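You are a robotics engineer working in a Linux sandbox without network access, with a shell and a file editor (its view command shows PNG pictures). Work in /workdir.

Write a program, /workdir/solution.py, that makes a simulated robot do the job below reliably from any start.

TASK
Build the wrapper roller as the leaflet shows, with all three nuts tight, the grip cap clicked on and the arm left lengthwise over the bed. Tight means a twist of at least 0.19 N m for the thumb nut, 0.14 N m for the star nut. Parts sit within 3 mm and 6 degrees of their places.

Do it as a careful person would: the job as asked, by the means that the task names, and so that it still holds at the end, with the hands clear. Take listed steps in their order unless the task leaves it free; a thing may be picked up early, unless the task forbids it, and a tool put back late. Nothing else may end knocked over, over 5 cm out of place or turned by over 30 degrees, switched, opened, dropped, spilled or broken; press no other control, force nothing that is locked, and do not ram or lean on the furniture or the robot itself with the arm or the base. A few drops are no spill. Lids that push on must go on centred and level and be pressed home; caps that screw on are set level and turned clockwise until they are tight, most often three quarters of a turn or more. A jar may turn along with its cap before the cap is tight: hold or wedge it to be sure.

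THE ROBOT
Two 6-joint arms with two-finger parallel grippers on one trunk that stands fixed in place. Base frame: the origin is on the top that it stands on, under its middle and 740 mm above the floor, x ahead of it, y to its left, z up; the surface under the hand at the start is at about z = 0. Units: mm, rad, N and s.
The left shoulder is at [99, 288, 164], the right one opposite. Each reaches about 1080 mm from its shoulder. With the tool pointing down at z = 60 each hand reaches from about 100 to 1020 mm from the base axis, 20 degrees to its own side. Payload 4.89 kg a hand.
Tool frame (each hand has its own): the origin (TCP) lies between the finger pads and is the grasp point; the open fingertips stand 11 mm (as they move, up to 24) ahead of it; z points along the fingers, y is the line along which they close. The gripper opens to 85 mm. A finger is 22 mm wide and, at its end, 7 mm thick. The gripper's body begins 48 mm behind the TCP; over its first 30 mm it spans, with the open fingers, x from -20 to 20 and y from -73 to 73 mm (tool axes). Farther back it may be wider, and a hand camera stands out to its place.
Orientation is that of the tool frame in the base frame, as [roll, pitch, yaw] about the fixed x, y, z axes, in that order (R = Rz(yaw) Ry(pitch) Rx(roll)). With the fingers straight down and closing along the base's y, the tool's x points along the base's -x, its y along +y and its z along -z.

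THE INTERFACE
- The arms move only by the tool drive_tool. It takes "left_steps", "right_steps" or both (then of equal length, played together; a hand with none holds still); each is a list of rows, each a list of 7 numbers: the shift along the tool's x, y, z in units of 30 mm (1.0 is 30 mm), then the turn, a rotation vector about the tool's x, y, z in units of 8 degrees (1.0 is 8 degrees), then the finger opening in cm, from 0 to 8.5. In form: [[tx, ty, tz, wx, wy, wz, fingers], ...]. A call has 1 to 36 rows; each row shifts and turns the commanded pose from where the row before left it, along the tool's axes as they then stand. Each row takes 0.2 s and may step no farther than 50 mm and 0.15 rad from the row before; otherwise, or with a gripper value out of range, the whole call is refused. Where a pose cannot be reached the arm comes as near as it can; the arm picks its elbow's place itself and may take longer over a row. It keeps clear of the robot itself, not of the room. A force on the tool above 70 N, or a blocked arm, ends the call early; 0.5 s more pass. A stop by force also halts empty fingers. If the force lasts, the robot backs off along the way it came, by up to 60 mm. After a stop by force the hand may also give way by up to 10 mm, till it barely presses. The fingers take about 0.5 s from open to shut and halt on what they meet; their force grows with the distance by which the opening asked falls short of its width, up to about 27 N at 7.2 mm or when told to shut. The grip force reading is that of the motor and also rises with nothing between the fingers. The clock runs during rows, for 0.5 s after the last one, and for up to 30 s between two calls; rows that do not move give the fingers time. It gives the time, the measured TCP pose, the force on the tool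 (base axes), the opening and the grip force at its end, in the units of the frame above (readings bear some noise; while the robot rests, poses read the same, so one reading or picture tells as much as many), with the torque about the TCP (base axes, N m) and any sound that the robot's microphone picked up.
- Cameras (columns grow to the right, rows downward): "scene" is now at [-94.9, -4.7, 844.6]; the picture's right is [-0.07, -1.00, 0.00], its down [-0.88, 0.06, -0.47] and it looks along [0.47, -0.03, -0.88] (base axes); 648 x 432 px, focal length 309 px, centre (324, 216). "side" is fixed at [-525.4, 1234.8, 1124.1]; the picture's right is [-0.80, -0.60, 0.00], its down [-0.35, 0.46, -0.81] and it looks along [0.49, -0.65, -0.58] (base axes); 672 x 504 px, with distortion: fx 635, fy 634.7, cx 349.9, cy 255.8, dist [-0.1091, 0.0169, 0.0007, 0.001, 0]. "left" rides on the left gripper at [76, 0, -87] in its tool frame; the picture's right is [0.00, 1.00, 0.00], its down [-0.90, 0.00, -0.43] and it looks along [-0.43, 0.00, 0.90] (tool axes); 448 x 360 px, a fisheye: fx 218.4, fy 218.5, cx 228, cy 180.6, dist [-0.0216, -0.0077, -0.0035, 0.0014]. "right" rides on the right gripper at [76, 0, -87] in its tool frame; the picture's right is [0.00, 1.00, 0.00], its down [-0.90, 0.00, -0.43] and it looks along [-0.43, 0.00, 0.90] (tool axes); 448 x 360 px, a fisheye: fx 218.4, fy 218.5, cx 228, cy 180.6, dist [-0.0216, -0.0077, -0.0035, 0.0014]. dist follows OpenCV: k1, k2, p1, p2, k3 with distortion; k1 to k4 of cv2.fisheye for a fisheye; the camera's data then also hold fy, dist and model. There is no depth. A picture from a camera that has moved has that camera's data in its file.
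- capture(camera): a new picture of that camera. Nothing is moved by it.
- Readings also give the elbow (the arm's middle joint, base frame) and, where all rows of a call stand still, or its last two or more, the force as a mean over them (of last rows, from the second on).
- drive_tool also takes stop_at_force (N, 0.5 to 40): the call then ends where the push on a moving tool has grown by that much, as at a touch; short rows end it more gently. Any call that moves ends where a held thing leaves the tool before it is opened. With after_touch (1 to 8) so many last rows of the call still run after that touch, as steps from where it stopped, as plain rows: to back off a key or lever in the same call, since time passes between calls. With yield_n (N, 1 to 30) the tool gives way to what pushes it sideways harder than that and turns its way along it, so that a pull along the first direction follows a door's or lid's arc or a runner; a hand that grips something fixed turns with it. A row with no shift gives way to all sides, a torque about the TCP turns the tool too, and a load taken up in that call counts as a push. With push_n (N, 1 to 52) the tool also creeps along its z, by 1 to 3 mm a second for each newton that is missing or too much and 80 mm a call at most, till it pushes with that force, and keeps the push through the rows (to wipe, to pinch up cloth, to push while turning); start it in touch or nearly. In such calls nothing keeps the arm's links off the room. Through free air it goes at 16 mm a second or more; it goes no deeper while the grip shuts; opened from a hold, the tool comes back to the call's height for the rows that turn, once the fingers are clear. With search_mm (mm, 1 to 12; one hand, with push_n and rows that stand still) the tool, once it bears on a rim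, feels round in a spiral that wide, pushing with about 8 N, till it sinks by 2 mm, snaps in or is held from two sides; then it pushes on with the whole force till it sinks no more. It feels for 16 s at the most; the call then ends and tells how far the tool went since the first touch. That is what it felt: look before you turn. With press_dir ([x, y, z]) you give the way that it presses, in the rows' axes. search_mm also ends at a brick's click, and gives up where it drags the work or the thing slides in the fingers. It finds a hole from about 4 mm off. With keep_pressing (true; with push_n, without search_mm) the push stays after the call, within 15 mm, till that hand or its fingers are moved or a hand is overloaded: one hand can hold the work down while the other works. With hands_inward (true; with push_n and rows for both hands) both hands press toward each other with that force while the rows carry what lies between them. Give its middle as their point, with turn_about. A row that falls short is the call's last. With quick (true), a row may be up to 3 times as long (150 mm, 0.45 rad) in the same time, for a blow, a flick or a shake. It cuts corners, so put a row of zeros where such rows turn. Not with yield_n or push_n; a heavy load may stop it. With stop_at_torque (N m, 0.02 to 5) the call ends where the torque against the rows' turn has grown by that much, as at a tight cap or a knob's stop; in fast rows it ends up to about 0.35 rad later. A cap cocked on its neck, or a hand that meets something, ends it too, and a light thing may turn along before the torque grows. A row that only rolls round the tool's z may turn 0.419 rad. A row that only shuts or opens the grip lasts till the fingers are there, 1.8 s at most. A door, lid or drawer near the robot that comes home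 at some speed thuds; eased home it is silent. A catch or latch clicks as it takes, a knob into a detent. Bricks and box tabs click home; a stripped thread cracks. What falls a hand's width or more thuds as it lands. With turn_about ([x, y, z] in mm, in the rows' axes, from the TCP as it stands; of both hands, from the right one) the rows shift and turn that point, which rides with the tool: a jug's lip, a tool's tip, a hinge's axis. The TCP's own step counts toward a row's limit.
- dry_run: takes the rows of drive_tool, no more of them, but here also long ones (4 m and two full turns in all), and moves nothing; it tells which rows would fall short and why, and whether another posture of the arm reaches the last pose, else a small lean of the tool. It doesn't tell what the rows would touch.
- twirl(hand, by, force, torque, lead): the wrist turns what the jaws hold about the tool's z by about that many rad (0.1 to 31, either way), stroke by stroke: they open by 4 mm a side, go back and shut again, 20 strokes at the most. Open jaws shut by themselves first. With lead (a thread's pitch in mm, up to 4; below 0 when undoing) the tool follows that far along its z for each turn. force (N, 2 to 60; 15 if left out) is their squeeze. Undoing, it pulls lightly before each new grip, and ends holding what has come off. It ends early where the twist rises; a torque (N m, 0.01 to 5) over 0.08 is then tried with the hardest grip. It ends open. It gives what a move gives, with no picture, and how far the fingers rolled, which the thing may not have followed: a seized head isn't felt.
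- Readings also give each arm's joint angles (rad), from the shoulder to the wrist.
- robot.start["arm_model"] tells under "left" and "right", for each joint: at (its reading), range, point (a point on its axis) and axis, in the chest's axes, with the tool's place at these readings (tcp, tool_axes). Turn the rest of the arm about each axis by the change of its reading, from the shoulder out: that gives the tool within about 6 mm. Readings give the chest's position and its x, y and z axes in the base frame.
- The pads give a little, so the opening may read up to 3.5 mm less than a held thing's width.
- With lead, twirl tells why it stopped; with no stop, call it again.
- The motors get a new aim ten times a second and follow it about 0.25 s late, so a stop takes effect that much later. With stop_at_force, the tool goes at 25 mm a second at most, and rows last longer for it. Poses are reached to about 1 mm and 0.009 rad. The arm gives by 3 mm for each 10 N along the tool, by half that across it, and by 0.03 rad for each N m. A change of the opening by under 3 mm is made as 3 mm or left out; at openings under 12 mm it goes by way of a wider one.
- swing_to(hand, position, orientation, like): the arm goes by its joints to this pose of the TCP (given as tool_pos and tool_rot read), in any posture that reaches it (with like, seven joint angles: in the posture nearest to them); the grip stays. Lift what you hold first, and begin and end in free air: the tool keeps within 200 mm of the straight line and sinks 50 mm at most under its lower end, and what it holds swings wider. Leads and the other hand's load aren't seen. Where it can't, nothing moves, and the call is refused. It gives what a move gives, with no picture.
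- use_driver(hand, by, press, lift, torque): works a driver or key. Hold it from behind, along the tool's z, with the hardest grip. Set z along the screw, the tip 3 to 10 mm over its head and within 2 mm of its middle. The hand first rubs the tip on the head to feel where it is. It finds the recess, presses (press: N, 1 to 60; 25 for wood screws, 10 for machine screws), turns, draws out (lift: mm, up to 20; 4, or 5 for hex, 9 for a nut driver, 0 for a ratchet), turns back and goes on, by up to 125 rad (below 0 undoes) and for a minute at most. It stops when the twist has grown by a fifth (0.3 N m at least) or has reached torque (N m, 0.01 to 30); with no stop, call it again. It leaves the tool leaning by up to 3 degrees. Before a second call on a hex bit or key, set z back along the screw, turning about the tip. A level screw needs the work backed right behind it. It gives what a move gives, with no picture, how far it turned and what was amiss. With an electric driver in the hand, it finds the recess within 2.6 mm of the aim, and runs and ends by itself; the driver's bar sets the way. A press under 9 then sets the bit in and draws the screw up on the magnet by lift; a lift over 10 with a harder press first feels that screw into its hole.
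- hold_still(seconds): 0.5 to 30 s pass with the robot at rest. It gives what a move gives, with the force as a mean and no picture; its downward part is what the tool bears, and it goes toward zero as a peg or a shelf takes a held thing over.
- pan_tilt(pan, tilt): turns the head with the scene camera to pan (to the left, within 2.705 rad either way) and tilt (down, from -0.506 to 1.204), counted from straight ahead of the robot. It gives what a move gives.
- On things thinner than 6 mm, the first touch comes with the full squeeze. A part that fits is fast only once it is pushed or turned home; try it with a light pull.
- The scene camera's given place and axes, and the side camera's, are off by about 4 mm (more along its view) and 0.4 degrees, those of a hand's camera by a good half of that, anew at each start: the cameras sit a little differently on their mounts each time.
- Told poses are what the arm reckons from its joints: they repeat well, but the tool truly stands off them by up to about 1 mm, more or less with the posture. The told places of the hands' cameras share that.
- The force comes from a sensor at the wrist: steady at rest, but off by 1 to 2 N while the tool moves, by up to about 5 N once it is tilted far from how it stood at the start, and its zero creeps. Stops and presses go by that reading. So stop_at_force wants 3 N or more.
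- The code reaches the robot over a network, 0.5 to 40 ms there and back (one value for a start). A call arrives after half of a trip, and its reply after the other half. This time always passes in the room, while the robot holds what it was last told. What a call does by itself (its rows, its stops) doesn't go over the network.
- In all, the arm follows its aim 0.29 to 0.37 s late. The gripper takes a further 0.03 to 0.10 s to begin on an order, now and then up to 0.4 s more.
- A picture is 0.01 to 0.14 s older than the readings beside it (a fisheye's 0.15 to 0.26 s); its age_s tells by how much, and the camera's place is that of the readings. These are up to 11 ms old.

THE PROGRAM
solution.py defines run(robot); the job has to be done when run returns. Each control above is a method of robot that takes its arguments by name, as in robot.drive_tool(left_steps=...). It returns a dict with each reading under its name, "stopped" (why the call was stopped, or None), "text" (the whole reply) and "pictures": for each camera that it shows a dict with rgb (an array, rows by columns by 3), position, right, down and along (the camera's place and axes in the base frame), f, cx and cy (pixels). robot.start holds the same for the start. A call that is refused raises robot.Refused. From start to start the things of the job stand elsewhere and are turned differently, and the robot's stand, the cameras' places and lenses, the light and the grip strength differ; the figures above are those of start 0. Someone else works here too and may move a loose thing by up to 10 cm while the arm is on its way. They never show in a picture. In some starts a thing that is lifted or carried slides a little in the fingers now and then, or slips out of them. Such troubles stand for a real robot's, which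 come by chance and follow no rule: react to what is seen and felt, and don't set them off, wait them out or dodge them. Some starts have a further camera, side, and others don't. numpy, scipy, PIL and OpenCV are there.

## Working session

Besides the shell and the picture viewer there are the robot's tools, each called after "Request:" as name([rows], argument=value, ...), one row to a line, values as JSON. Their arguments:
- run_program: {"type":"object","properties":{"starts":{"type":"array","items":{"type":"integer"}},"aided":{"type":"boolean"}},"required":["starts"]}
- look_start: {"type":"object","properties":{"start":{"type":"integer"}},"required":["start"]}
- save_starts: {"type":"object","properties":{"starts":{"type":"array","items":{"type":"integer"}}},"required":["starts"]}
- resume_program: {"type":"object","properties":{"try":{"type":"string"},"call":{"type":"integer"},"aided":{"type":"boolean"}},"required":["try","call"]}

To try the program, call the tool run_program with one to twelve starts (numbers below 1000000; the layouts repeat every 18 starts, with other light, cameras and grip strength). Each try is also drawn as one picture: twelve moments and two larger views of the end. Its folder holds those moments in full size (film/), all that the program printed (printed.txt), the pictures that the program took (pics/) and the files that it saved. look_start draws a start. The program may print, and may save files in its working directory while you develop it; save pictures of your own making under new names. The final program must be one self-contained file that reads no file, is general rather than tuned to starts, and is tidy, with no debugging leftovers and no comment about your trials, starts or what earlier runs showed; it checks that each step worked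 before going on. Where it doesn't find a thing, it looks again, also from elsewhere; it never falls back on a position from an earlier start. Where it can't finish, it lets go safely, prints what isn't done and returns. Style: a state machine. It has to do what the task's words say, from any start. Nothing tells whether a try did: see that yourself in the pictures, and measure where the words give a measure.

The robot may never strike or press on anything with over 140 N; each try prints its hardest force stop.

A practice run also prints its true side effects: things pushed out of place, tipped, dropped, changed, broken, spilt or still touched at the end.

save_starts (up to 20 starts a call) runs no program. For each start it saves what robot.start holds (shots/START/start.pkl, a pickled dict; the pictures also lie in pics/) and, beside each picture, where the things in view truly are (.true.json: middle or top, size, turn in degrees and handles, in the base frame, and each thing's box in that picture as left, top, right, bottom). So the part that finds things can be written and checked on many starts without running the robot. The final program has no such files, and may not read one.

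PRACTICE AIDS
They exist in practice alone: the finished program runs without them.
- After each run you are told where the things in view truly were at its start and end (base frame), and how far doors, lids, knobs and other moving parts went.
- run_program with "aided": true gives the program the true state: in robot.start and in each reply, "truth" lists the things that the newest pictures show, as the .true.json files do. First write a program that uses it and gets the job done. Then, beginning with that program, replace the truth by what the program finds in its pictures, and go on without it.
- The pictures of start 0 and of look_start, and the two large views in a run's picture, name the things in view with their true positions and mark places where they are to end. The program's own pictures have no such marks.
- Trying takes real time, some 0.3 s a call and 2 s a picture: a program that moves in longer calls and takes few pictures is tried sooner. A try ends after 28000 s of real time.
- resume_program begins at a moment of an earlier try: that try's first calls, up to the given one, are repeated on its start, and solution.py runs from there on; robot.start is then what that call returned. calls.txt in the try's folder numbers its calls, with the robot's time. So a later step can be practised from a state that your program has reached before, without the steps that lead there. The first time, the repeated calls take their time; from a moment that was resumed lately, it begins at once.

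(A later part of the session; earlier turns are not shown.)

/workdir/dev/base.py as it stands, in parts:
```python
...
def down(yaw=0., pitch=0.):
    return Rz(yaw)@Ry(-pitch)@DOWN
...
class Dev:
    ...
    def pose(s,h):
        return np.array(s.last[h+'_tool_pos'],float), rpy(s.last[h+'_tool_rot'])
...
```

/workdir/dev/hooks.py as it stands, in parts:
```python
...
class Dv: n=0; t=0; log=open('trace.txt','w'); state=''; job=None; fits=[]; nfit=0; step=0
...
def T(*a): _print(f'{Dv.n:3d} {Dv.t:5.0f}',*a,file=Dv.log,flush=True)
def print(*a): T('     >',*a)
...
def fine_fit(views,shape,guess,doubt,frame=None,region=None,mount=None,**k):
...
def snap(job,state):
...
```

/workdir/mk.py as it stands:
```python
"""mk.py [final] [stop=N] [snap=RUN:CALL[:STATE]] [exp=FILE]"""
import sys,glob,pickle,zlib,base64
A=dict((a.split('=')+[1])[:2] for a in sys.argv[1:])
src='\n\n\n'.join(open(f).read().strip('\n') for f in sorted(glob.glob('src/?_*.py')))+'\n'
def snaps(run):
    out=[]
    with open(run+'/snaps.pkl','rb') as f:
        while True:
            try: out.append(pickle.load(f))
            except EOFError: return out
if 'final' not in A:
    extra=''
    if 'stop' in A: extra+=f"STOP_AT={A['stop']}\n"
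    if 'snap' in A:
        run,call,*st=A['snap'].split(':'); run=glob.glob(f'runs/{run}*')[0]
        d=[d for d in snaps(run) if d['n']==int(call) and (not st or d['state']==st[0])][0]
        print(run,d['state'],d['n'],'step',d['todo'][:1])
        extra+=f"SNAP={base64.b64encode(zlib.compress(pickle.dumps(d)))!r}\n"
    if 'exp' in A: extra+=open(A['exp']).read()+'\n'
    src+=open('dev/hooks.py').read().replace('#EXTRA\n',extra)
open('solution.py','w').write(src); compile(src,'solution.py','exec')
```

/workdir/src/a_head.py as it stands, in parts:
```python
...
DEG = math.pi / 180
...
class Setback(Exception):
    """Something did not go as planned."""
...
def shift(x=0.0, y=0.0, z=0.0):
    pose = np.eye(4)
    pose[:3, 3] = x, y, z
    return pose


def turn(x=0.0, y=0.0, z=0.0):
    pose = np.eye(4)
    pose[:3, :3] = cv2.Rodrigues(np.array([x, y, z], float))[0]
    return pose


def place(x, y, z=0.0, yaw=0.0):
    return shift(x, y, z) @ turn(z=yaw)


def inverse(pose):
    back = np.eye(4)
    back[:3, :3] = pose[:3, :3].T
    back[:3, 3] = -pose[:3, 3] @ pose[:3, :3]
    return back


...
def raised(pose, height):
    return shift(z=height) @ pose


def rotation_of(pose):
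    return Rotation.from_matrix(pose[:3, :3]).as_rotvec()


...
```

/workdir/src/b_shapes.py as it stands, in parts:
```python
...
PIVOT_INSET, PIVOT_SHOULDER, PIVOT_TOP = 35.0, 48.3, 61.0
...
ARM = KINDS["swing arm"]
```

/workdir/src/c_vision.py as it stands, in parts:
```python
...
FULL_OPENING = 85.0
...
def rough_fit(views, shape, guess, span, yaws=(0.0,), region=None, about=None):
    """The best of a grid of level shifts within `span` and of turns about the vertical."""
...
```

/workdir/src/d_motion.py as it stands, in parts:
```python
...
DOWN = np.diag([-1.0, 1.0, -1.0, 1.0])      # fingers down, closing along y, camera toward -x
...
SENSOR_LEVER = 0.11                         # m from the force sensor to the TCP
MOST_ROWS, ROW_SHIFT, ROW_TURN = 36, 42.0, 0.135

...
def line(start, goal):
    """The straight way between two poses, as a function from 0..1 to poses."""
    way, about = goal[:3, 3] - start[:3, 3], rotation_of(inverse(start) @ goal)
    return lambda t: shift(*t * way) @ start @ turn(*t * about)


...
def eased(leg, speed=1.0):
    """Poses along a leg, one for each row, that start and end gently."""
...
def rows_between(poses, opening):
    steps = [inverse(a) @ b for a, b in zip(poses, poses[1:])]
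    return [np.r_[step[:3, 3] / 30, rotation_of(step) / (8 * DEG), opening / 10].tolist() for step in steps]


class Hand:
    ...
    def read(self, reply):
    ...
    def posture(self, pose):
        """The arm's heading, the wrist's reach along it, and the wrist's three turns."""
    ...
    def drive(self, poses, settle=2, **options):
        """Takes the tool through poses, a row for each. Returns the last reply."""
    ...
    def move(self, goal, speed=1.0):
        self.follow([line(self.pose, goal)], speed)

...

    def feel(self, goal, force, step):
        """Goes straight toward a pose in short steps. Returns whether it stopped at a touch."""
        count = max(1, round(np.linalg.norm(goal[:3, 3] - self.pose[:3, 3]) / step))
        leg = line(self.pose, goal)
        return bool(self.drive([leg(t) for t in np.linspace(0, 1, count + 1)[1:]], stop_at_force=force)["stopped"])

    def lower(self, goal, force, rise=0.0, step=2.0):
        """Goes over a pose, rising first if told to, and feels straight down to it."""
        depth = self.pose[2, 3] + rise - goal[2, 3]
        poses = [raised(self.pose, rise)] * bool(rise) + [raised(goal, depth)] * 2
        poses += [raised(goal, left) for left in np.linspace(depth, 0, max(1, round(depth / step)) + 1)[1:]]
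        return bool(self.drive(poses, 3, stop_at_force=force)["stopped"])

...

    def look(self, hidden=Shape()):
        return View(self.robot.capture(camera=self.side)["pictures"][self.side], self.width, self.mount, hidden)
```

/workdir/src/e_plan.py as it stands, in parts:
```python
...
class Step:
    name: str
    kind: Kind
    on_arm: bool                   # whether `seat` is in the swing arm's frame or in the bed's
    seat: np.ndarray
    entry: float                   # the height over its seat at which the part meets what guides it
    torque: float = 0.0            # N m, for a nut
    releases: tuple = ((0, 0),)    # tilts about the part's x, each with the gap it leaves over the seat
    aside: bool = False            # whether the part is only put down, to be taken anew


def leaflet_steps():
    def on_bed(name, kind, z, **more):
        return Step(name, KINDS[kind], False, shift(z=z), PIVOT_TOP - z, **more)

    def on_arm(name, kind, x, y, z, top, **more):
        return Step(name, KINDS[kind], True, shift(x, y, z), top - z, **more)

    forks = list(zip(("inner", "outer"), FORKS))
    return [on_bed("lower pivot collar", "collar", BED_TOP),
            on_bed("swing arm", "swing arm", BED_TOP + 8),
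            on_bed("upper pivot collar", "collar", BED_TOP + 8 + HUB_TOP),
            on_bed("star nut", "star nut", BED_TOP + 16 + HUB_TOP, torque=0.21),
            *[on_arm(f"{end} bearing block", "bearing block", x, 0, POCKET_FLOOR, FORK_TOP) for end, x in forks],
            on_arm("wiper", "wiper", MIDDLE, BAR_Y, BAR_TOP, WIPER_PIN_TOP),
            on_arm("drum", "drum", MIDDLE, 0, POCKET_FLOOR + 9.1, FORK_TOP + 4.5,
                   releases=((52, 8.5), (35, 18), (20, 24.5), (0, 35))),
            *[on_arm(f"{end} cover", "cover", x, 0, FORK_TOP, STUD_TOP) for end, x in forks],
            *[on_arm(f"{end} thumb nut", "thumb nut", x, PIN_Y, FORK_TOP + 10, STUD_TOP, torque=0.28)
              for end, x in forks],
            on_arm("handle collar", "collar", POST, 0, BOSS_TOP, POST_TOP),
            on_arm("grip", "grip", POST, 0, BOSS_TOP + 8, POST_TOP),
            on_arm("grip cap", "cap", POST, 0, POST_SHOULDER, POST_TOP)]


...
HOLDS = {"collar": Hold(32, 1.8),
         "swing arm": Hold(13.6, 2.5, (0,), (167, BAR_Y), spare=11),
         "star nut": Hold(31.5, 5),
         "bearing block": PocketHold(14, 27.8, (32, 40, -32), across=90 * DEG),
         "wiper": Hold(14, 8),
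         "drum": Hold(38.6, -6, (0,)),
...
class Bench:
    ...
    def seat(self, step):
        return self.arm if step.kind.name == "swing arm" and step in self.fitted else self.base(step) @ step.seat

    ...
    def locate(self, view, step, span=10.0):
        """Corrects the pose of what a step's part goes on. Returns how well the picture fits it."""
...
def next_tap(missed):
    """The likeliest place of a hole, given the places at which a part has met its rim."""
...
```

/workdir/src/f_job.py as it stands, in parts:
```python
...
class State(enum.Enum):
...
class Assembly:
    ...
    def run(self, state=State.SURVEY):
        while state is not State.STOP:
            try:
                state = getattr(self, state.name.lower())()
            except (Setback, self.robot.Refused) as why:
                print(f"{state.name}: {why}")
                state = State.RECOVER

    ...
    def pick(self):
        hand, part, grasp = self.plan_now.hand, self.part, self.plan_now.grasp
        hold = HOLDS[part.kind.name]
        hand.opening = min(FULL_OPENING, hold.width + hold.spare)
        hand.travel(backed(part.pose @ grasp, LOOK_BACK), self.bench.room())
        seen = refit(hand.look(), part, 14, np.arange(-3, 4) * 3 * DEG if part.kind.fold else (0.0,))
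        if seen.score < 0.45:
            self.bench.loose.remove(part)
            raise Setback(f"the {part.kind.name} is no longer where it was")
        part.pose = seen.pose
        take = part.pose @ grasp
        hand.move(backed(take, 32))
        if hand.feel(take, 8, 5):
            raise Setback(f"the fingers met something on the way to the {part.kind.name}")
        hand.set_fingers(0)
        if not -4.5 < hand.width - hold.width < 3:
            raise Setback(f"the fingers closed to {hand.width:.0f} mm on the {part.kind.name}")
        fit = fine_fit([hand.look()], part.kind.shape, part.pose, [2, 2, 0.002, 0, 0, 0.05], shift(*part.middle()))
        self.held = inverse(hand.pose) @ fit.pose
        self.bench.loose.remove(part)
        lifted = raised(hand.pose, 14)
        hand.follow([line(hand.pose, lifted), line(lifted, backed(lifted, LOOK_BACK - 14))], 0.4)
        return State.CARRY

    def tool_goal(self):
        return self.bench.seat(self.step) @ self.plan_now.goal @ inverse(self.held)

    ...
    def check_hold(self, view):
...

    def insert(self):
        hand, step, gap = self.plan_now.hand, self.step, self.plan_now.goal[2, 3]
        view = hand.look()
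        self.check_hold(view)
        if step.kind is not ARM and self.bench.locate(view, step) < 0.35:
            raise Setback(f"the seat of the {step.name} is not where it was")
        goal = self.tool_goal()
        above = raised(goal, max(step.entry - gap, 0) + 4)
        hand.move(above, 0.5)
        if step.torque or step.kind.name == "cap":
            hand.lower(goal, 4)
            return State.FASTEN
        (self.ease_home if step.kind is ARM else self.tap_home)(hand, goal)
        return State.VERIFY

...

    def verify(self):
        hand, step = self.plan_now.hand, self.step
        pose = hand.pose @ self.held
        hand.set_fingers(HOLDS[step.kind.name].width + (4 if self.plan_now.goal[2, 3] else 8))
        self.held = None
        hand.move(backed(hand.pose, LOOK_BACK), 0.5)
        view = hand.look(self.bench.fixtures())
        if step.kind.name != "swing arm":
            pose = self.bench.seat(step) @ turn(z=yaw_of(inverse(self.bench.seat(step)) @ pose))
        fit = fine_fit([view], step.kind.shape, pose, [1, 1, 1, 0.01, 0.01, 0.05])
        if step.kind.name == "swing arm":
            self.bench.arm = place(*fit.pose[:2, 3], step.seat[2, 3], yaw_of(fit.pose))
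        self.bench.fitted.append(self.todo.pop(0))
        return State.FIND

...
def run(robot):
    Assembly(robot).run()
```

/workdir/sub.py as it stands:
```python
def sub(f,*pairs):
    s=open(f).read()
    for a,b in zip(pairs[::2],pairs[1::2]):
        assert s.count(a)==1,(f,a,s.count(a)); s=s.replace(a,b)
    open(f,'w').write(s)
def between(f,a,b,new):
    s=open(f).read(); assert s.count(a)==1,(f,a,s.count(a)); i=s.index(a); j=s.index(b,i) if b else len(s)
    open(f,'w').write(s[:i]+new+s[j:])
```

View /workdir/v/a.png

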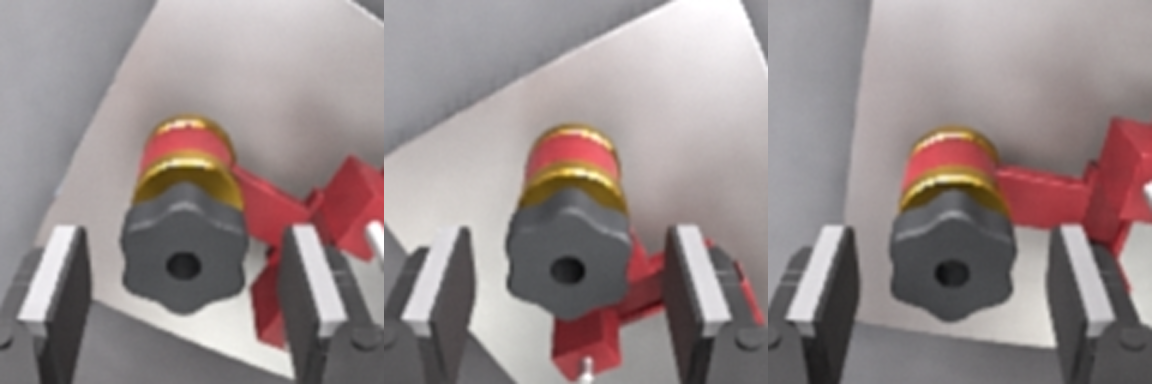

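```bash
cd /workdir && cat > dev/x1.py <<'E'
def experiment(job,state):
    h=job.hand; Dv.state='FASTEN'; seat=job.bench.seat(job.step)
    def off(): return (inverse(seat)@h.pose@job.held)[:3,3]
    def show(): T('     nut',off(),'roll',h.posture(h.pose)[4]/DEG)
    goal=job.tool_goal(); missed=[h.pose[:2,3]-goal[:2,3]]
    for k in range(8):
        h.lower(shift(*next_tap(missed),6)@goal,4,rise=2.5); show()
        missed.append(h.pose[:2,3]-goal[:2,3])
        if off()[2]<12.3: break
    snap(job,'FASTEN')
    for k in range(3):
        nut=h.pose@job.held; c=shift(*nut[:3,3]); base=h.pose.copy()
        h.drive([shift(z=-0.8)@c@turn(z=-a*DEG)@inverse(c)@base for a in np.linspace(0,70,11)],3,stop_at_torque=0.1); show()
    h.drive([raised(h.pose,2)],3); show()
    h.drive([raised(h.pose,-2)],3); show()
    h.look()
E
python3 mk.py snap=015:135:FASTEN exp=dev/x1.py
```

```text
runs/015_start0 FASTEN 135 step [3]
```

Request:
resume_program(try="015_start0", call=135)

```text
start 0: the program ran to its end; ended at 262 s after 7 calls; force stops 0; side effects: sr knob is still touched; picture: runs/017_start0/film.png
truly, at the start (base frame, mm): roller bed middle [408.0, 29.0, 30.0], turned -86.0 degrees; swing arm middle [216.0, 24.0, 61.0], turned -92.0 degrees; brass collar middle [325.0, 274.0, 4.0], turned -171.0 degrees; brass collar middle [490.0, 347.0, 4.0], turned -50.0 degrees; brass collar middle [417.0, 461.0, 4.0], turned 170.0 degrees; bearing block middle [261.0, 300.0, 13.0], turned -173.0 degrees; bearing cover middle [317.0, 399.0, 5.0], turned 28.0 degrees; bearing block middle [549.0, 383.0, 13.0], turned -52.0 degrees; bearing cover middle [256.0, 466.0, 5.0], turned -112.0 degrees; dough wiper middle [289.0, -455.0, 13.0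], turned -11.0 degrees; steel drum middle [471.0, -303.0, 27.0], turned 15.0 degrees; wooden grip middle [426.0, 394.0, 38.0], turned 149.0 degrees; thumb nut middle [251.0, -265.0, 8.0], turned 74.0 degrees; thumb nut middle [378.0, -307.0, 8.0], turned 61.0 degrees; star nut middle [183.0, -291.0, 9.0], turned -158.0 degrees; grip cap middle [235.0, 394.0, 8.0], turned 74.0 degrees
truly, at the end (base frame, mm): roller bed middle [408.0, 29.0, 30.0], turned -86.0 degrees; swing arm middle [410.0, 38.0, 68.0], turned -86.0 degrees; brass collar middle [398.0, 183.0, 44.0], turned 177.0 degrees; brass collar middle [397.0, 183.0, 14.0], turned -45.0 degrees; brass collar middle [417.0, 461.0, 4.0], turned 170.0 degrees; bearing block middle [261.0, 300.0, 13.0], turned -173.0 degrees; bearing cover middle [317.0, 399.0, 5.0], turned 28.0 degrees; bearing block middle [549.0, 383.0, 13.0], turned -52.0 degrees; bearing cover middle [256.0, 466.0, 5.0], turned -112.0 degrees; dough wiper middle [289.0, -455.0, 13.0], turned -11.0 degrees; steel drum middle [471.0, -303.0, 27.0], turned 15.0 degrees; wooden grip middle [426.0, 394.0, 38.0], turned 149.0 degrees; thumb nut middle [251.0, -265.0, 8.0], turned 74.0 degrees; thumb nut middle [378.0, -307.0, 8.0], turned 61.0 degrees; star nut middle [397.0, 183.0, 64.0], turned 94.0 degrees; grip cap middle [235.0, 394.0, 8.0], turned 74.0 degrees
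calls 142 time 261.7 todo 12
```

```bash
cd /workdir && cut -c1-220 runs/017_start0/trace.txt
```

```text
136   249    l drive 11 {'force': 4} [396.3, 182.8, 85.2] F [-0.6, 0.1, 0.4] M [0.04, -0.1, 0.0] w 32.0 row 8: TOUCH 
136   249      nut [-0.64 -1.    9.37] roll 51.00198481465974
137   252    l drive 14 {'torque': 0.1} [396.2, 183.7, 84.9] F [0.75, 4.64, 0.42] M [-0.06, 0.07, 0.0] w 32.0  
137   252      nut [-0.59 -0.76  9.07] roll -19.03564100723539
138   256    l drive 14 {'torque': 0.1} [397.6, 184.2, 84.5] F [-0.64, 3.68, 3.52] M [0.07, -0.03, 0.02] w 32.0  
138   256      nut [-0.46 -0.08  8.67] roll -88.98034767857943
139   259    l drive 14 {'torque': 0.1} [398.0, 183.3, 84.3] F [-1.41, 4.06, 3.37] M [0.0, 0.0, 0.0] w 32.0  
139   259      nut [-0.09 -0.53  8.47] roll -158.85861946466707
140   260    l drive 4  [398.0, 183.3, 84.4] F [-0.59, 4.1, 0.69] M [-0.01, 0.02, 0.0] w 32.0  
140   260      nut [-0.09 -0.53  8.57] roll -158.85861946466707
141   262    l drive 4  [398.0, 183.3, 84.3] F [-1.32, 4.39, 3.46] M [0.03, -0.01, -0.01] w 32.0  
141   262      nut [-0.09 -0.53  8.47] roll -158.85861946466707
```

```bash
cd /workdir && cat > dev/x1.py <<'E'
def experiment(job,state):
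    h=job.hands[0]; h.aim=h.pose.copy(); r=job.robot
    def go(poses,tag,settle=2,**o):
        rows=rows_between([h.aim]+poses+poses[-1:]*settle,85); h.read(r.r.drive_tool(left_steps=rows,**o)); h.aim=poses[-1]
        T(tag,(h.pose-h.aim)[:3,3],rotation_of(h.pose@inverse(h.aim))*1000)
    def mv(g,tag,sp=1): go(eased(line(h.aim,g),sp),tag)
    p=place(400,150,130,-1.4)@DOWN
    mv(raised(p,60),'far'); mv(p,'down60',0.5)
    for k in range(1,6): go([raised(p,-1.5*k)],'d1.5')
    for k in range(1,4): go([raised(p,-7.5-3.5*k+1.7),raised(p,-7.5-3.5*k)],'d3.5')
    q=raised(p,-18)
    for dx,dy in ((0.8,0),(0,0.8),(-0.8,0),(0,-0.8),(1.5,0),(0,0)):
        g=shift(dx,dy)@q
        go([raised(h.aim,2.5),raised(g,2.5),raised(g,2.5),raised(g,0.5),raised(g,-1.5),raised(g,-3.5)][:5],'tap',stop_at_force=5)
        h.aim=h.aim
    mv(raised(p,40),'up',0.5)
    for a in (100,-100,100): mv(h.aim@turn(z=a*DEG),'roll')
    go([h.aim@turn(z=-0.4*k) for k in range(1,9)],'fastroll')
    mv(place(300,350,130,0.5)@DOWN,'far'); mv(place(300,350,100,0.5)@DOWN,'down30',0.5)
    go([raised(h.aim,-2*k) for k in range(1,8)],'guard',stop_at_force=5)
E
python3 mk.py exp=dev/x1.py
```

```text
(no output)
```

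Request:
resume_program(try="007_start0", call=0)

```text
refused: call: 1 to 83 in that try
```

```bash
cd /workdir && cut -c10-120 runs/018_start0/trace.txt
```

```text
cut: runs/018_start0/trace.txt: No such file or directory
```

Request:
resume_program(try="007_start0", call=1)

```text
start 0: the program ran to its end; ended at 54 s after 24 calls; force stops 0; side effects: none; picture: runs/018_start0/film.png
truly, at the start (base frame, mm): roller bed middle [408.0, 29.0, 30.0], turned -86.0 degrees; swing arm middle [216.0, 24.0, 61.0], turned -92.0 degrees; brass collar middle [325.0, 274.0, 4.0], turned -171.0 degrees; brass collar middle [490.0, 347.0, 4.0], turned -50.0 degrees; brass collar middle [417.0, 461.0, 4.0], turned 170.0 degrees; bearing block middle [261.0, 300.0, 13.0], turned -173.0 degrees; bearing cover middle [317.0, 399.0, 5.0], turned 28.0 degrees; bearing block middle [549.0, 383.0, 13.0], turned -52.0 degrees; bearing cover middle [256.0, 466.0, 5.0], turned -112.0 degrees; dough wiper middle [289.0, -455.0, 13.0], turned -11.0 degrees; steel drum middle [471.0, -303.0, 27.0], turned 15.0 degrees; wooden grip middle [426.0, 394.0, 38.0], turned 149.0 degrees; thumb nut middle [251.0, -265.0, 8.0], turned 74.0 degrees; thumb nut middle [378.0, -307.0, 8.0], turned 61.0 degrees; star nut middle [183.0, -291.0, 9.0], turned -158.0 degrees; grip cap middle [235.0, 394.0, 8.0], turned 74.0 degrees
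truly, at the end (base frame, mm): roller bed middle [408.0, 29.0, 30.0], turned -86.0 degrees; swing arm middle [216.0, 24.0, 61.0], turned -92.0 degrees; brass collar middle [325.0, 274.0, 4.0], turned -171.0 degrees; brass collar middle [490.0, 347.0, 4.0], turned -50.0 degrees; brass collar middle [417.0, 461.0, 4.0], turned 170.0 degrees; bearing block middle [261.0, 300.0, 13.0], turned -173.0 degrees; bearing cover middle [317.0, 399.0, 5.0], turned 28.0 degrees; bearing block middle [549.0, 383.0, 13.0], turned -52.0 degrees; bearing cover middle [256.0, 466.0, 5.0], turned -112.0 degrees; dough wiper middle [289.0, -455.0, 13.0], turned -11.0 degrees; steel drum middle [471.0, -303.0, 27.0], turned 15.0 degrees; wooden grip middle [426.0, 394.0, 38.0], turned 149.0 degrees; thumb nut middle [251.0, -265.0, 8.0], turned 74.0 degrees; thumb nut middle [378.0, -307.0, 8.0], turned 61.0 degrees; star nut middle [183.0, -291.0, 9.0], turned -158.0 degrees; grip cap middle [235.0, 394.0, 8.0], turned 74.0 degrees
calls 0 time 0 todo 15
```

```bash
cd /workdir && cut -c10-120 $(ls -d runs/* | tail -1)/trace.txt; ls runs | tail -2
```

```text
 far [ 0.1  0.6 -0.2] [ 3.23 -1.06  2.4 ]
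 down60 [0.2 0.6 0. ] [ 3.23 -1.05  4.4 ]
 d1.5 [ 0.3  0.8 -0.8] [ 3.23 -1.05  4.4 ]
 d1.5 [0.1 0.7 0. ] [ 3.23 -1.05  4.4 ]
 d1.5 [-0.1  0.7  0.3] [ 3.23 -1.05  4.4 ]
 d1.5 [ 0.   0.6 -0.3] [ 3.23 -1.05  4.4 ]
 d1.5 [0.1 0.4 0.2] [ 3.23 -1.05  4.4 ]
 d3.5 [ 0.2  0.6 -0.2] [ 3.23 -1.05  4.4 ]
 d3.5 [0.4 0.4 0.1] [ 3.23 -1.05  4.4 ]
 d3.5 [0.2 0.5 0.3] [ 3.23 -1.05  4.4 ]
 tap [-0.3  0.1  0.6] [ 3.23 -1.05  4.4 ]
 tap [0.2 0.6 0.3] [ 3.23 -1.05  4.4 ]
 tap [-0.3  0.6  0.2] [ 3.23 -1.05  4.4 ]
 tap [-0.1  0.1  0.3] [ 3.23 -1.05  4.4 ]
 tap [-0.2  0.4  0.3] [ 3.23 -1.05  4.4 ]
 tap [-0.1  0.3  0.1] [ 3.23 -1.05  4.4 ]
 up [ 0.   0.3 -0.2] [ 3.23 -1.05  4.4 ]
 roll [-0.3  0.2 -0.2] [-0.6  -4.    1.74]
 roll [-0.3  0.2 -0.6] [ 3.22 -1.07 -5.6 ]
 roll [-0.5  0.1 -0.5] [ 0.59 -2.    1.74]
 fastroll [ 0.4  0.  -0.5] [ 3.48  2.19 -4.08]
 far [ 0.  -0.1 -0.2] [ 1.4   0.76 -4.41]
 down30 [-0.1 -0.2  0.2] [ 1.4   0.76 -4.41]
 guard [ 0.3  0.6 -0.1] [ 1.4   0.76 -4.41]
017_start0
018_start0
```

```bash
cd /workdir && python3 - <<'E'
exec(open('sub.py').read())
between('src/d_motion.py','    def feel(self','    def look(','''    def feel(self, way, force, step=2.0, lead_in=()):
        """Shifts the tool in short steps. Returns whether it stopped at a touch. It does not turn
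        the tool, because the wrist follows small turns poorly and the tool would stray."""
        start = lead_in[-1] if lead_in else np.zeros(3)
        ways = np.linspace(start, way, max(1, round(np.linalg.norm(way - start) / step)) + 1)[1:]
        poses = [shift(*part) @ self.pose for part in (*lead_in, *ways)]
        return bool(self.drive(poses, 3, stop_at_force=force)["stopped"])

    def lower(self, way, force, rise=0.0):
        """Rises if told to, makes the level part of a shift, and feels its way straight down."""
        over = np.r_[way[:2], rise]
        return self.feel(way, force, lead_in=[over * (0, 0, 1)] * bool(rise) + [over] * 2)

    def screw(self, angle, pitch, torque, step):
        """Turns the tool clockwise down a thread. Returns the angle turned, and whether the twist stopped it."""
        start, roll = self.pose, self.posture(self.pose)[4]
        turns = np.linspace(0, angle, math.ceil(angle / step) + 1)[1:]
        reply = self.drive([start @ shift(z=pitch * a / (2 * math.pi)) @ turn(z=a) for a in turns], 3,
                           stop_at_torque=torque)
        return roll - self.posture(self.pose)[4], bool(reply["stopped"])

    def regrip(self, opening, back, point):
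        """Opens, rolls back by an angle, brings the TCP to a point and shuts again."""
        count = math.ceil(abs(back) / ROW_ROLL)
        rows = [[0] * 6 + [opening / 10]] + [[0] * 5 + [-back / count / (8 * DEG), opening / 10] for _ in range(count)]
        self.opening = opening
        self.read(self.robot.drive_tool(**{f"{self.side}_steps": rows + rows[:1] * 2}))
        there = shift(*point - self.pose[:3, 3]) @ self.pose
        rows = rows_between([self.pose, there, there], opening) + [[0] * 7] * 4
        self.opening = 0.0
        self.read(self.robot.drive_tool(**{f"{self.side}_steps": rows}))

    def set_fingers(self, opening):
        self.opening = min(opening, FULL_OPENING)
        self.drive([], settle=3)

''')
sub('src/d_motion.py','MOST_ROWS, ROW_SHIFT, ROW_TURN = 36, 42.0, 0.135','MOST_ROWS, ROW_SHIFT, ROW_TURN, ROW_ROLL = 36, 42.0, 0.135, 0.4')
sub('src/f_job.py','''hand.feel(take, 8, 5)''','''hand.feel((take - hand.pose)[:3, 3], 8, 5)''')
between('src/f_job.py','    def insert(self):','    def verify(self):','''    def off_goal(self):
        """Where the held part is, from where it is to be let go."""
        return (self.hand.pose @ self.held - self.bench.seat(self.step) @ self.plan_now.goal)[:3, 3]

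    def insert(self):
        hand, step, gap = self.hand, self.step, self.plan_now.goal[2, 3]
        view = hand.look()
        self.check_hold(view)
        if step.kind is not ARM and not step.aside and self.bench.locate(view, step) < 0.35:
            raise Setback(f"the seat of the {step.name} is not where it was")
        hand.move(raised(self.tool_goal(), max(step.entry - gap, 0) + 5), 0.5)
        if step.kind is ARM:
            self.ease_home()
        elif step.torque:
            self.tap_home(step.entry - 6, step.entry - 2)
        elif gap:
            self.tap_home(0.0, 1.8)
        else:
            self.tap_home(-2.5, 1.8)
        return State.FASTEN if step.torque else State.VERIFY

    def tap_home(self, floor, enough):
        """Lowers the held part toward `floor` mm over its goal, until it is within `enough` of
        the goal. Where it meets a rim before that, it taps around for the way in."""
        deepest, missed, aim = np.inf, [], np.zeros(2)
        for _ in range(25):
            self.hand.lower(np.r_[aim, floor] - self.off_goal(), 5, rise=2.5 * bool(missed))
            off = self.off_goal()
            if off[2] < enough:
                return
            if off[2] < deepest - 2:
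                deepest, missed, middle = off[2], [], aim
            missed.append(off[:2] - middle)
            aim = middle + next_tap(missed)
        raise Setback(f"the {self.step.name} stuck {off[2]:.0f} mm above its seat")

    def ease_home(self):
        """The swing arm would turn in the fingers if its far-off hub were pushed. It goes down in
        short steps, and gives way to the forces on the hub."""
        hand, aim, missed, rise = self.hand, np.zeros(2), [], 0.0
        height = PIVOT_SHOULDER + 2 - self.step.seat[2, 3]
        hand.lower(np.r_[aim, height] - self.off_goal(), 5)
        free_force, free_torque = hand.force, hand.torque
        for _ in range(50):
            height = height if rise else max(height - 3.5, -0.5)
            hand.lower(np.r_[aim, height] - self.off_goal(), 5, rise)
            lever = hand.pose[:3, :3] @ self.held[:3, 3] / 1000
            along = lever * (lever @ (hand.force - free_force))
            push = (along + np.cross(hand.torque - free_torque, lever)) / (lever @ lever)
            print(np.round(aim,1), round(height,1), self.off_goal().round(1), push.round(1))
            if height < 1.5 and (push[2] > 0.6 or height < 0):
                return
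            rise = 4.0 * (push[2] > 0.7)
            if rise and np.hypot(*push[:2]) < 0.7:
                missed.append(self.off_goal()[:2])
                aim = next_tap(missed)
            else:
                aim = aim + np.clip(0.4 * push[:2], -0.9, 0.9)
            if push[2] > 1.5:
                self.check_hold(hand.look())
        raise Setback("the swing arm did not go down over the pivot stud")

    def free_rolls(self, tool, opening):
        """How far the tool can roll from a pose, anticlockwise and clockwise."""
        room, turns = self.bench.room(), np.arange(1, 35) * 10 * DEG
        limits = []
        for sense in (-1, 1):
            gaps = self.hand.gaps([tool @ turn(z=sense * a) for a in turns], opening, room)
            limits.append(np.r_[0, turns][np.argmin([gap.min() > 0 for gap in gaps] + [False])])
        return limits

    def fasten(self):
        hand, step, hold = self.hand, self.step, HOLDS[self.step.kind.name]
        left, opening = self.off_goal()[2], hold.width + 8
        point = (self.bench.seat(step) @ self.plan_now.grasp)[:3, 3] + np.r_[self.off_goal()[:2], 0]
        back, on = self.free_rolls(shift(*point - hand.pose[:3, 3]) @ hand.pose, opening)
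        notch = 60 * DEG if step.kind.fold else 10 * DEG
        back, on = [notch * int(angle / notch + 0.01) for angle in (back, on)]
        stroke = min(back + on, 240 * DEG)
        back = max(0.0, stroke - on)
        print(back/DEG,on/DEG,stroke/DEG)
        while left > -3:
            hand.regrip(opening, back, point + (0, 0, max(left, 0)))
            free = hand.force
            back, stopped = hand.screw(stroke, step.pitch, 0.08, ROW_TURN)
            left -= step.pitch * back / (2 * math.pi)
            point[:2] += np.clip(0.1 * hand.force[:2], -0.6, 0.6)
            print('left',round(left,2),round(back/DEG),point)
            if stopped:
                break
        return State.VERIFY

''')
sub('src/e_plan.py','''    torque: float = 0.0            # N m, for a nut
''','''    torque: float = 0.0            # N m, for a nut
    pitch: float = 0.0
''','torque=0.21','torque=0.21, pitch=1.25','torque=0.28','torque=0.28, pitch=1.0')
E
cat > dev/x1.py <<'E'
def experiment(job,state):
    h=job.hand; Dv.state='FASTEN'; Dv.n=136
    job.fasten(); snap(job,'VERIFY')
    for k in range(8):
        h.drive([h.pose@turn(z=0.02)],3)
        if abs(h.torque[2])>0.3: break
    job.run(State.VERIFY)
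E
python3 mk.py snap=017:136 exp=dev/x1.py stop=4
```

```text
runs/017_start0 FASTEN 136 step [3]
```

Request:
resume_program(try="017_start0", call=136)

```text
start 0: the program ran to its end; ended at 409 s after 38 calls; force stops 0; side effects: none; picture: runs/019_start0/film.png
truly, at the start (base frame, mm): roller bed middle [408.0, 29.0, 30.0], turned -86.0 degrees; swing arm middle [216.0, 24.0, 61.0], turned -92.0 degrees; brass collar middle [325.0, 274.0, 4.0], turned -171.0 degrees; brass collar middle [490.0, 347.0, 4.0], turned -50.0 degrees; brass collar middle [417.0, 461.0, 4.0], turned 170.0 degrees; bearing block middle [261.0, 300.0, 13.0], turned -173.0 degrees; bearing cover middle [317.0, 399.0, 5.0], turned 28.0 degrees; bearing block middle [549.0, 383.0, 13.0], turned -52.0 degrees; bearing cover middle [256.0, 466.0, 5.0], turned -112.0 degrees; dough wiper middle [289.0, -455.0, 13.0], turned -11.0 degrees; steel drum middle [471.0, -303.0, 27.0], turned 15.0 degrees; wooden grip middle [426.0, 394.0, 38.0], turned 149.0 degrees; thumb nut middle [251.0, -265.0, 8.0], turned 74.0 degrees; thumb nut middle [378.0, -307.0, 8.0], turned 61.0 degrees; star nut middle [183.0, -291.0, 9.0], turned -158.0 degrees; grip cap middle [235.0, 394.0, 8.0], turned 74.0 degrees
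truly, at the end (base frame, mm): roller bed middle [408.0, 29.0, 30.0], turned -86.0 degrees; swing arm middle [410.0, 38.0, 68.0], turned -86.0 degrees; brass collar middle [397.0, 183.0, 44.0], turned 177.0 degrees; brass collar middle [397.0, 183.0, 14.0], turned -45.0 degrees; brass collar middle [417.0, 461.0, 4.0], turned 170.0 degrees; bearing block middle [261.0, 300.0, 13.0], turned -173.0 degrees; bearing cover middle [317.0, 399.0, 5.0], turned 28.0 degrees; bearing block middle [549.0, 383.0, 13.0], turned -52.0 degrees; bearing cover middle [256.0, 466.0, 5.0], turned -112.0 degrees; dough wiper middle [289.0, -455.0, 13.0], turned -11.0 degrees; steel drum middle [471.0, -303.0, 27.0], turned 15.0 degrees; wooden grip middle [426.0, 394.0, 38.0], turned 149.0 degrees; thumb nut middle [251.0, -265.0, 8.0], turned 74.0 degrees; thumb nut middle [378.0, -307.0, 8.0], turned 61.0 degrees; star nut middle [397.0, 183.0, 58.0], turned -34.0 degrees; grip cap middle [235.0, 394.0, 8.0], turned 74.0 degrees
calls 174 time 409.0 todo 11
```

```bash
cd /workdir && cut -c1-150 $(ls -d runs/* | tail -1)/trace.txt | grep -v "drive 1[34]  "
```

```text
136     0 FASTEN
136     0      > 59.99999999999998 180.0 239.99999999999997
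137   251    l drive 6  [396.2, 181.8, 84.9] F [-0.1, 0.11, -0.31] M [-0.01, 0.01, -0.02] w 40.0  
138   253    l drive 6  [397.1, 183.8, 85.0] F [-0.52, 0.14, -0.27] M [0.01, 0.0, 0.01] w 30.8  
139   262    l drive 35 {'torque': 0.08} [397.0, 183.2, 84.2] F [0.07, -4.53, -0.04] M [0.09, -0.01, 0.02] w 30.8  
139   262      > left 8.54 240 [396.6  182.99  75.55]
141   268    l drive 6  [397.1, 182.9, 84.2] F [0.82, 0.35, -0.25] M [0.03, -0.02, -0.02] w 31.2  
142   281    l drive 35 {'torque': 0.08} [396.7, 183.0, 83.7] F [-0.25, 0.82, -0.64] M [-0.04, -0.04, -0.04] w 30.0  
142   281      > left 7.71 240 [396.58 183.07  75.55]
144   288    l drive 6  [397.1, 182.7, 83.2] F [0.64, 0.92, 0.01] M [-0.14, 0.0, -0.01] w 32.0  
145   298    l drive 35 {'torque': 0.08} [397.3, 183.4, 82.4] F [0.37, 3.97, -0.26] M [0.03, -0.01, 0.02] w 32.0  
145   298      > left 6.88 240 [396.61 183.47  75.55]
147   304    l drive 6  [397.0, 183.5, 82.5] F [1.29, 0.26, 0.6] M [0.0, -0.15, 0.0] w 31.6  
148   312    l drive 35 {'torque': 0.08} [396.8, 183.2, 81.6] F [4.43, -0.12, 0.09] M [-0.02, -0.04, 0.02] w 31.6  
148   312      > left 6.04 240 [397.06 183.45  75.55]
150   318    l drive 6  [396.9, 182.9, 81.6] F [0.37, 0.72, 0.27] M [-0.11, -0.08, 0.0] w 29.6  
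151   329    l drive 35 {'torque': 0.08} [396.9, 183.3, 80.6] F [0.04, 0.08, 0.29] M [-0.06, -0.08, -0.03] w 29.6  
151   329      > left 5.21 240 [397.06 183.46  75.55]
153   335    l drive 6  [396.9, 184.2, 81.0] F [-0.63, 0.38, 0.09] M [-0.09, -0.04, -0.01] w 31.6  
154   346    l drive 35 {'torque': 0.08} [396.3, 183.0, 80.3] F [0.68, -3.53, -0.36] M [-0.06, -0.03, 0.03] w 31.6  
154   346      > left 4.38 240 [397.13 183.11  75.55]
156   351    l drive 6  [396.9, 182.9, 80.0] F [0.27, 0.23, 0.71] M [0.0, 0.02, -0.01] w 32.0  
157   364    l drive 35 {'torque': 0.08} [397.2, 183.3, 79.5] F [0.06, 0.02, -0.26] M [0.0, -0.03, 0.01] w 32.0  
157   364      > left 3.54 240 [397.13 183.11  75.55]
159   371    l drive 6  [397.1, 183.4, 79.7] F [0.97, -0.06, 0.54] M [-0.02, -0.09, 0.04] w 30.0  
160   378    l drive 35 {'torque': 0.08} [397.1, 183.2, 79.2] F [-0.31, 0.37, -0.15] M [-0.05, -0.07, 0.0] w 30.0  
160   378      > left 2.71 240 [397.1  183.15  75.55]
162   384    l drive 6  [397.0, 182.1, 78.3] F [0.99, 0.3, 0.11] M [-0.07, 0.02, -0.01] w 31.6  
163   394    l drive 35 {'torque': 0.08} [397.1, 183.2, 77.6] F [-1.9, -1.4, 0.3] M [-0.13, -0.06, -0.08] w 31.2 row 32: the torque grew by the amount
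163   394      > left 1.92 227 [396.91 183.01  75.55]
164   396    l drive 4  [397.0, 183.2, 77.6] F [-0.75, 0.1, 0.03] M [-0.08, -0.05, 0.04] w 31.2  
165   397    l drive 4  [396.9, 183.1, 77.6] F [-0.58, -0.08, -0.11] M [-0.09, -0.14, 0.04] w 31.2  
166   399    l drive 4  [397.0, 183.1, 77.6] F [-0.31, -0.16, -0.14] M [-0.07, -0.02, 0.07] w 31.2  
167   400    l drive 4  [396.9, 183.2, 77.6] F [-0.73, 0.01, 0.24] M [-0.03, -0.12, 0.05] w 31.2  
168   401    l drive 4  [397.0, 183.0, 77.6] F [0.03, 0.09, -0.08] M [-0.13, -0.03, 0.04] w 30.8  
169   403    l drive 4  [397.1, 183.2, 77.6] F [-0.29, -1.36, -0.1] M [-0.03, -0.07, 0.04] w 30.8  
170   404    l drive 4  [397.2, 183.2, 77.6] F [-0.68, 0.18, 0.02] M [-0.03, -0.09, 0.03] w 30.8  
171   406    l drive 4  [397.2, 183.2, 77.6] F [-0.37, 0.05, 0.38] M [0.06, 0.02, -0.08] w 30.4  
171   406 VERIFY
172   407    l drive 3  [397.2, 183.2, 77.6] F [-0.58, 0.12, 0.22] M [0.02, -0.09, -0.01] w 39.6  
173   409    l drive 7  [397.3, 183.2, 137.6] F [-0.53, 0.11, -0.32] M [-0.05, -0.04, -0.01] w 39.6  
174   409    fit 1 verify q=0.39 seen=1.00 d= [ 0.38 -0.79  0.09  0.06  0.06  0.37] at [397.06 183.38  47.21] -142.6
```

```bash
cd /workdir && cat > dev/x1.py <<'E'
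def experiment(job,state):
    h=job.hand; Dv.state='FASTEN'; Dv.n=171; p=h.pose[:3,3].copy()
    for k in range(3):
        h.regrip(40,240*DEG,p+(0,0,-0.6*k))
        a,st=h.screw(240*DEG,1.25,0.12,ROW_TURN); print(a/DEG)
        if st: break
    for k in range(7):
        r0=h.posture(h.pose)[4]; h.drive([h.pose@turn(z=0.04)],4); print((r0-h.posture(h.pose)[4]))
        if abs(h.torque[2])>0.24: break
    h.drive([],5)
    job.run(State.VERIFY)
E
python3 mk.py snap=019:171:VERIFY exp=dev/x1.py stop=4
```

```text
runs/019_start0 VERIFY 171 step [3]
```

Request:
resume_program(try="019_start0", call=171)

```text
start 0: the program ran to its end; ended at 428 s after 14 calls; force stops 0; side effects: none; picture: runs/020_start0/film.png
truly, at the start (base frame, mm): roller bed middle [408.0, 29.0, 30.0], turned -86.0 degrees; swing arm middle [216.0, 24.0, 61.0], turned -92.0 degrees; brass collar middle [325.0, 274.0, 4.0], turned -171.0 degrees; brass collar middle [490.0, 347.0, 4.0], turned -50.0 degrees; brass collar middle [417.0, 461.0, 4.0], turned 170.0 degrees; bearing block middle [261.0, 300.0, 13.0], turned -173.0 degrees; bearing cover middle [317.0, 399.0, 5.0], turned 28.0 degrees; bearing block middle [549.0, 383.0, 13.0], turned -52.0 degrees; bearing cover middle [256.0, 466.0, 5.0], turned -112.0 degrees; dough wiper middle [289.0, -455.0, 13.0], turned -11.0 degrees; steel drum middle [471.0, -303.0, 27.0], turned 15.0 degrees; wooden grip middle [426.0, 394.0, 38.0], turned 149.0 degrees; thumb nut middle [251.0, -265.0, 8.0], turned 74.0 degrees; thumb nut middle [378.0, -307.0, 8.0], turned 61.0 degrees; star nut middle [183.0, -291.0, 9.0], turned -158.0 degrees; grip cap middle [235.0, 394.0, 8.0], turned 74.0 degrees
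truly, at the end (base frame, mm): roller bed middle [408.0, 29.0, 30.0], turned -86.0 degrees; swing arm middle [410.0, 38.0, 68.0], turned -86.0 degrees; brass collar middle [397.0, 183.0, 44.0], turned 177.0 degrees; brass collar middle [397.0, 183.0, 14.0], turned -45.0 degrees; brass collar middle [417.0, 461.0, 4.0], turned 170.0 degrees; bearing block middle [261.0, 300.0, 13.0], turned -173.0 degrees; bearing cover middle [317.0, 399.0, 5.0], turned 28.0 degrees; bearing block middle [549.0, 383.0, 13.0], turned -52.0 degrees; bearing cover middle [256.0, 466.0, 5.0], turned -112.0 degrees; dough wiper middle [289.0, -455.0, 13.0], turned -11.0 degrees; steel drum middle [471.0, -303.0, 27.0], turned 15.0 degrees; wooden grip middle [426.0, 394.0, 38.0], turned 149.0 degrees; thumb nut middle [251.0, -265.0, 8.0], turned 74.0 degrees; thumb nut middle [378.0, -307.0, 8.0], turned 61.0 degrees; star nut middle [397.0, 183.0, 57.0], turned -49.0 degrees; grip cap middle [235.0, 394.0, 8.0], turned 74.0 degrees
calls 185 time 428.4 todo 11
```

```bash
cd /workdir && cut -c1-150 $(ls -d runs/* | tail -1)/trace.txt | grep -v "drive 1[34]  "
```

```text
173   411    l drive 6  [396.7, 183.2, 78.0] F [-2.47, -0.06, 0.37] M [-0.05, 0.1, -0.01] w 32.0  
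174   412    l drive 35 {'torque': 0.12} [396.7, 183.2, 78.0] F [-1.0, -0.4, 0.1] M [0.07, -0.06, -0.15] w 32.0 row 3: the torque grew by the amount a
174   412      > 6.681791463532194
175   414    l drive 5  [396.7, 183.2, 78.0] F [-0.52, -0.15, -0.06] M [0.01, -0.09, 0.18] w 32.0  
175   414      > 0.0321744513515172
176   415    l drive 5  [396.7, 183.2, 78.0] F [-0.99, -0.17, -0.12] M [0.01, -0.15, 0.2] w 32.0  
176   415      > 0.035794556975019765
177   417    l drive 5  [396.7, 183.2, 78.0] F [-0.34, 0.06, -0.16] M [-0.07, -0.11, 0.21] w 32.0  
177   417      > 0.03901011852455483
178   419    l drive 5  [396.6, 183.2, 78.0] F [-0.76, 0.47, -0.19] M [-0.14, -0.22, 0.14] w 32.0  
178   419      > 0.03753094848480654
179   420    l drive 5  [396.7, 183.2, 78.0] F [0.1, -0.08, -0.31] M [-0.05, -0.13, 0.18] w 32.0  
179   420      > 0.03990199845163511
180   422    l drive 5  [396.7, 183.3, 78.0] F [0.05, 0.31, 0.35] M [-0.04, 0.04, 0.13] w 31.6  
180   422      > 0.04187914477006682
181   423    l drive 5  [396.8, 183.3, 78.0] F [-0.09, 0.62, -0.03] M [-0.09, 0.02, 0.11] w 31.6  
181   423      > 0.041058256042666
182   425    l drive 5  [396.8, 183.3, 78.0] F [0.2, 0.68, -0.02] M [-0.08, 0.15, 0.03] w 31.6  
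182   425 VERIFY
183   426    l drive 3  [396.7, 183.3, 78.0] F [-0.22, 0.72, 0.05] M [-0.1, -0.04, -0.01] w 39.6  
184   428    l drive 7  [397.2, 183.1, 137.7] F [-0.73, 0.0, -0.3] M [0.0, -0.06, -0.01] w 39.6  
185   428    fit 1 verify q=0.32 seen=1.00 d= [-0.95  0.76 -0.19 -0.06 -0.13  0.29] at [396.86 182.26  46.93] 75.2
```

```bash
cd /workdir && cat > dev/x1.py <<'E'
def experiment(job,state):
    h=job.hand; Dv.state='FASTEN'; Dv.n=183; p=h.pose[:3,3].copy()
    h.regrip(40,180*DEG,p)
    def see():
        v=h.look(); K=job.part.kind; g=shift(*job.bench.seat(job.step)[:3,3]+(0,0,1.5))
        pose,_=rough_fit([v],K.shape,g,3,np.arange(0,60,4)*DEG); fine_fit([v],K.shape,pose,[1,1,2,0,0,0.3])
    see()
    for t in (0.1,0.15,0.2,0.25,0.3,0.4,0.5,0.7):
        a,st=h.screw(30*DEG,0,t,0.04); print(t,round(a/DEG,1),st); see()
E
python3 mk.py snap=019:171:VERIFY exp=dev/x1.py stop=4
```

```text
runs/019_start0 VERIFY 171 step [3]
```

Request:
resume_program(try="020_start0", call=183)

```text
start 0: the program ran to its end; ended at 443 s after 19 calls; force stops 0; side effects: sr knob is still touched; picture: runs/021_start0/film.png
truly, at the start (base frame, mm): roller bed middle [408.0, 29.0, 30.0], turned -86.0 degrees; swing arm middle [216.0, 24.0, 61.0], turned -92.0 degrees; brass collar middle [325.0, 274.0, 4.0], turned -171.0 degrees; brass collar middle [490.0, 347.0, 4.0], turned -50.0 degrees; brass collar middle [417.0, 461.0, 4.0], turned 170.0 degrees; bearing block middle [261.0, 300.0, 13.0], turned -173.0 degrees; bearing cover middle [317.0, 399.0, 5.0], turned 28.0 degrees; bearing block middle [549.0, 383.0, 13.0], turned -52.0 degrees; bearing cover middle [256.0, 466.0, 5.0], turned -112.0 degrees; dough wiper middle [289.0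, -455.0, 13.0], turned -11.0 degrees; steel drum middle [471.0, -303.0, 27.0], turned 15.0 degrees; wooden grip middle [426.0, 394.0, 38.0], turned 149.0 degrees; thumb nut middle [251.0, -265.0, 8.0], turned 74.0 degrees; thumb nut middle [378.0, -307.0, 8.0], turned 61.0 degrees; star nut middle [183.0, -291.0, 9.0], turned -158.0 degrees; grip cap middle [235.0, 394.0, 8.0], turned 74.0 degrees
truly, at the end (base frame, mm): roller bed middle [408.0, 29.0, 30.0], turned -86.0 degrees; swing arm middle [410.0, 38.0, 68.0], turned -86.0 degrees; brass collar middle [397.0, 183.0, 44.0], turned 177.0 degrees; brass collar middle [397.0, 183.0, 14.0], turned -45.0 degrees; brass collar middle [417.0, 461.0, 4.0], turned 170.0 degrees; bearing block middle [261.0, 300.0, 13.0], turned -173.0 degrees; bearing cover middle [317.0, 399.0, 5.0], turned 28.0 degrees; bearing block middle [549.0, 383.0, 13.0], turned -52.0 degrees; bearing cover middle [256.0, 466.0, 5.0], turned -112.0 degrees; dough wiper middle [289.0, -455.0, 13.0], turned -11.0 degrees; steel drum middle [471.0, -303.0, 27.0], turned 15.0 degrees; wooden grip middle [426.0, 394.0, 38.0], turned 149.0 degrees; thumb nut middle [251.0, -265.0, 8.0], turned 74.0 degrees; thumb nut middle [378.0, -307.0, 8.0], turned 61.0 degrees; star nut middle [397.0, 183.0, 57.0], turned -56.0 degrees; grip cap middle [235.0, 394.0, 8.0], turned 74.0 degrees
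calls 202 time 442.6 todo 12
```

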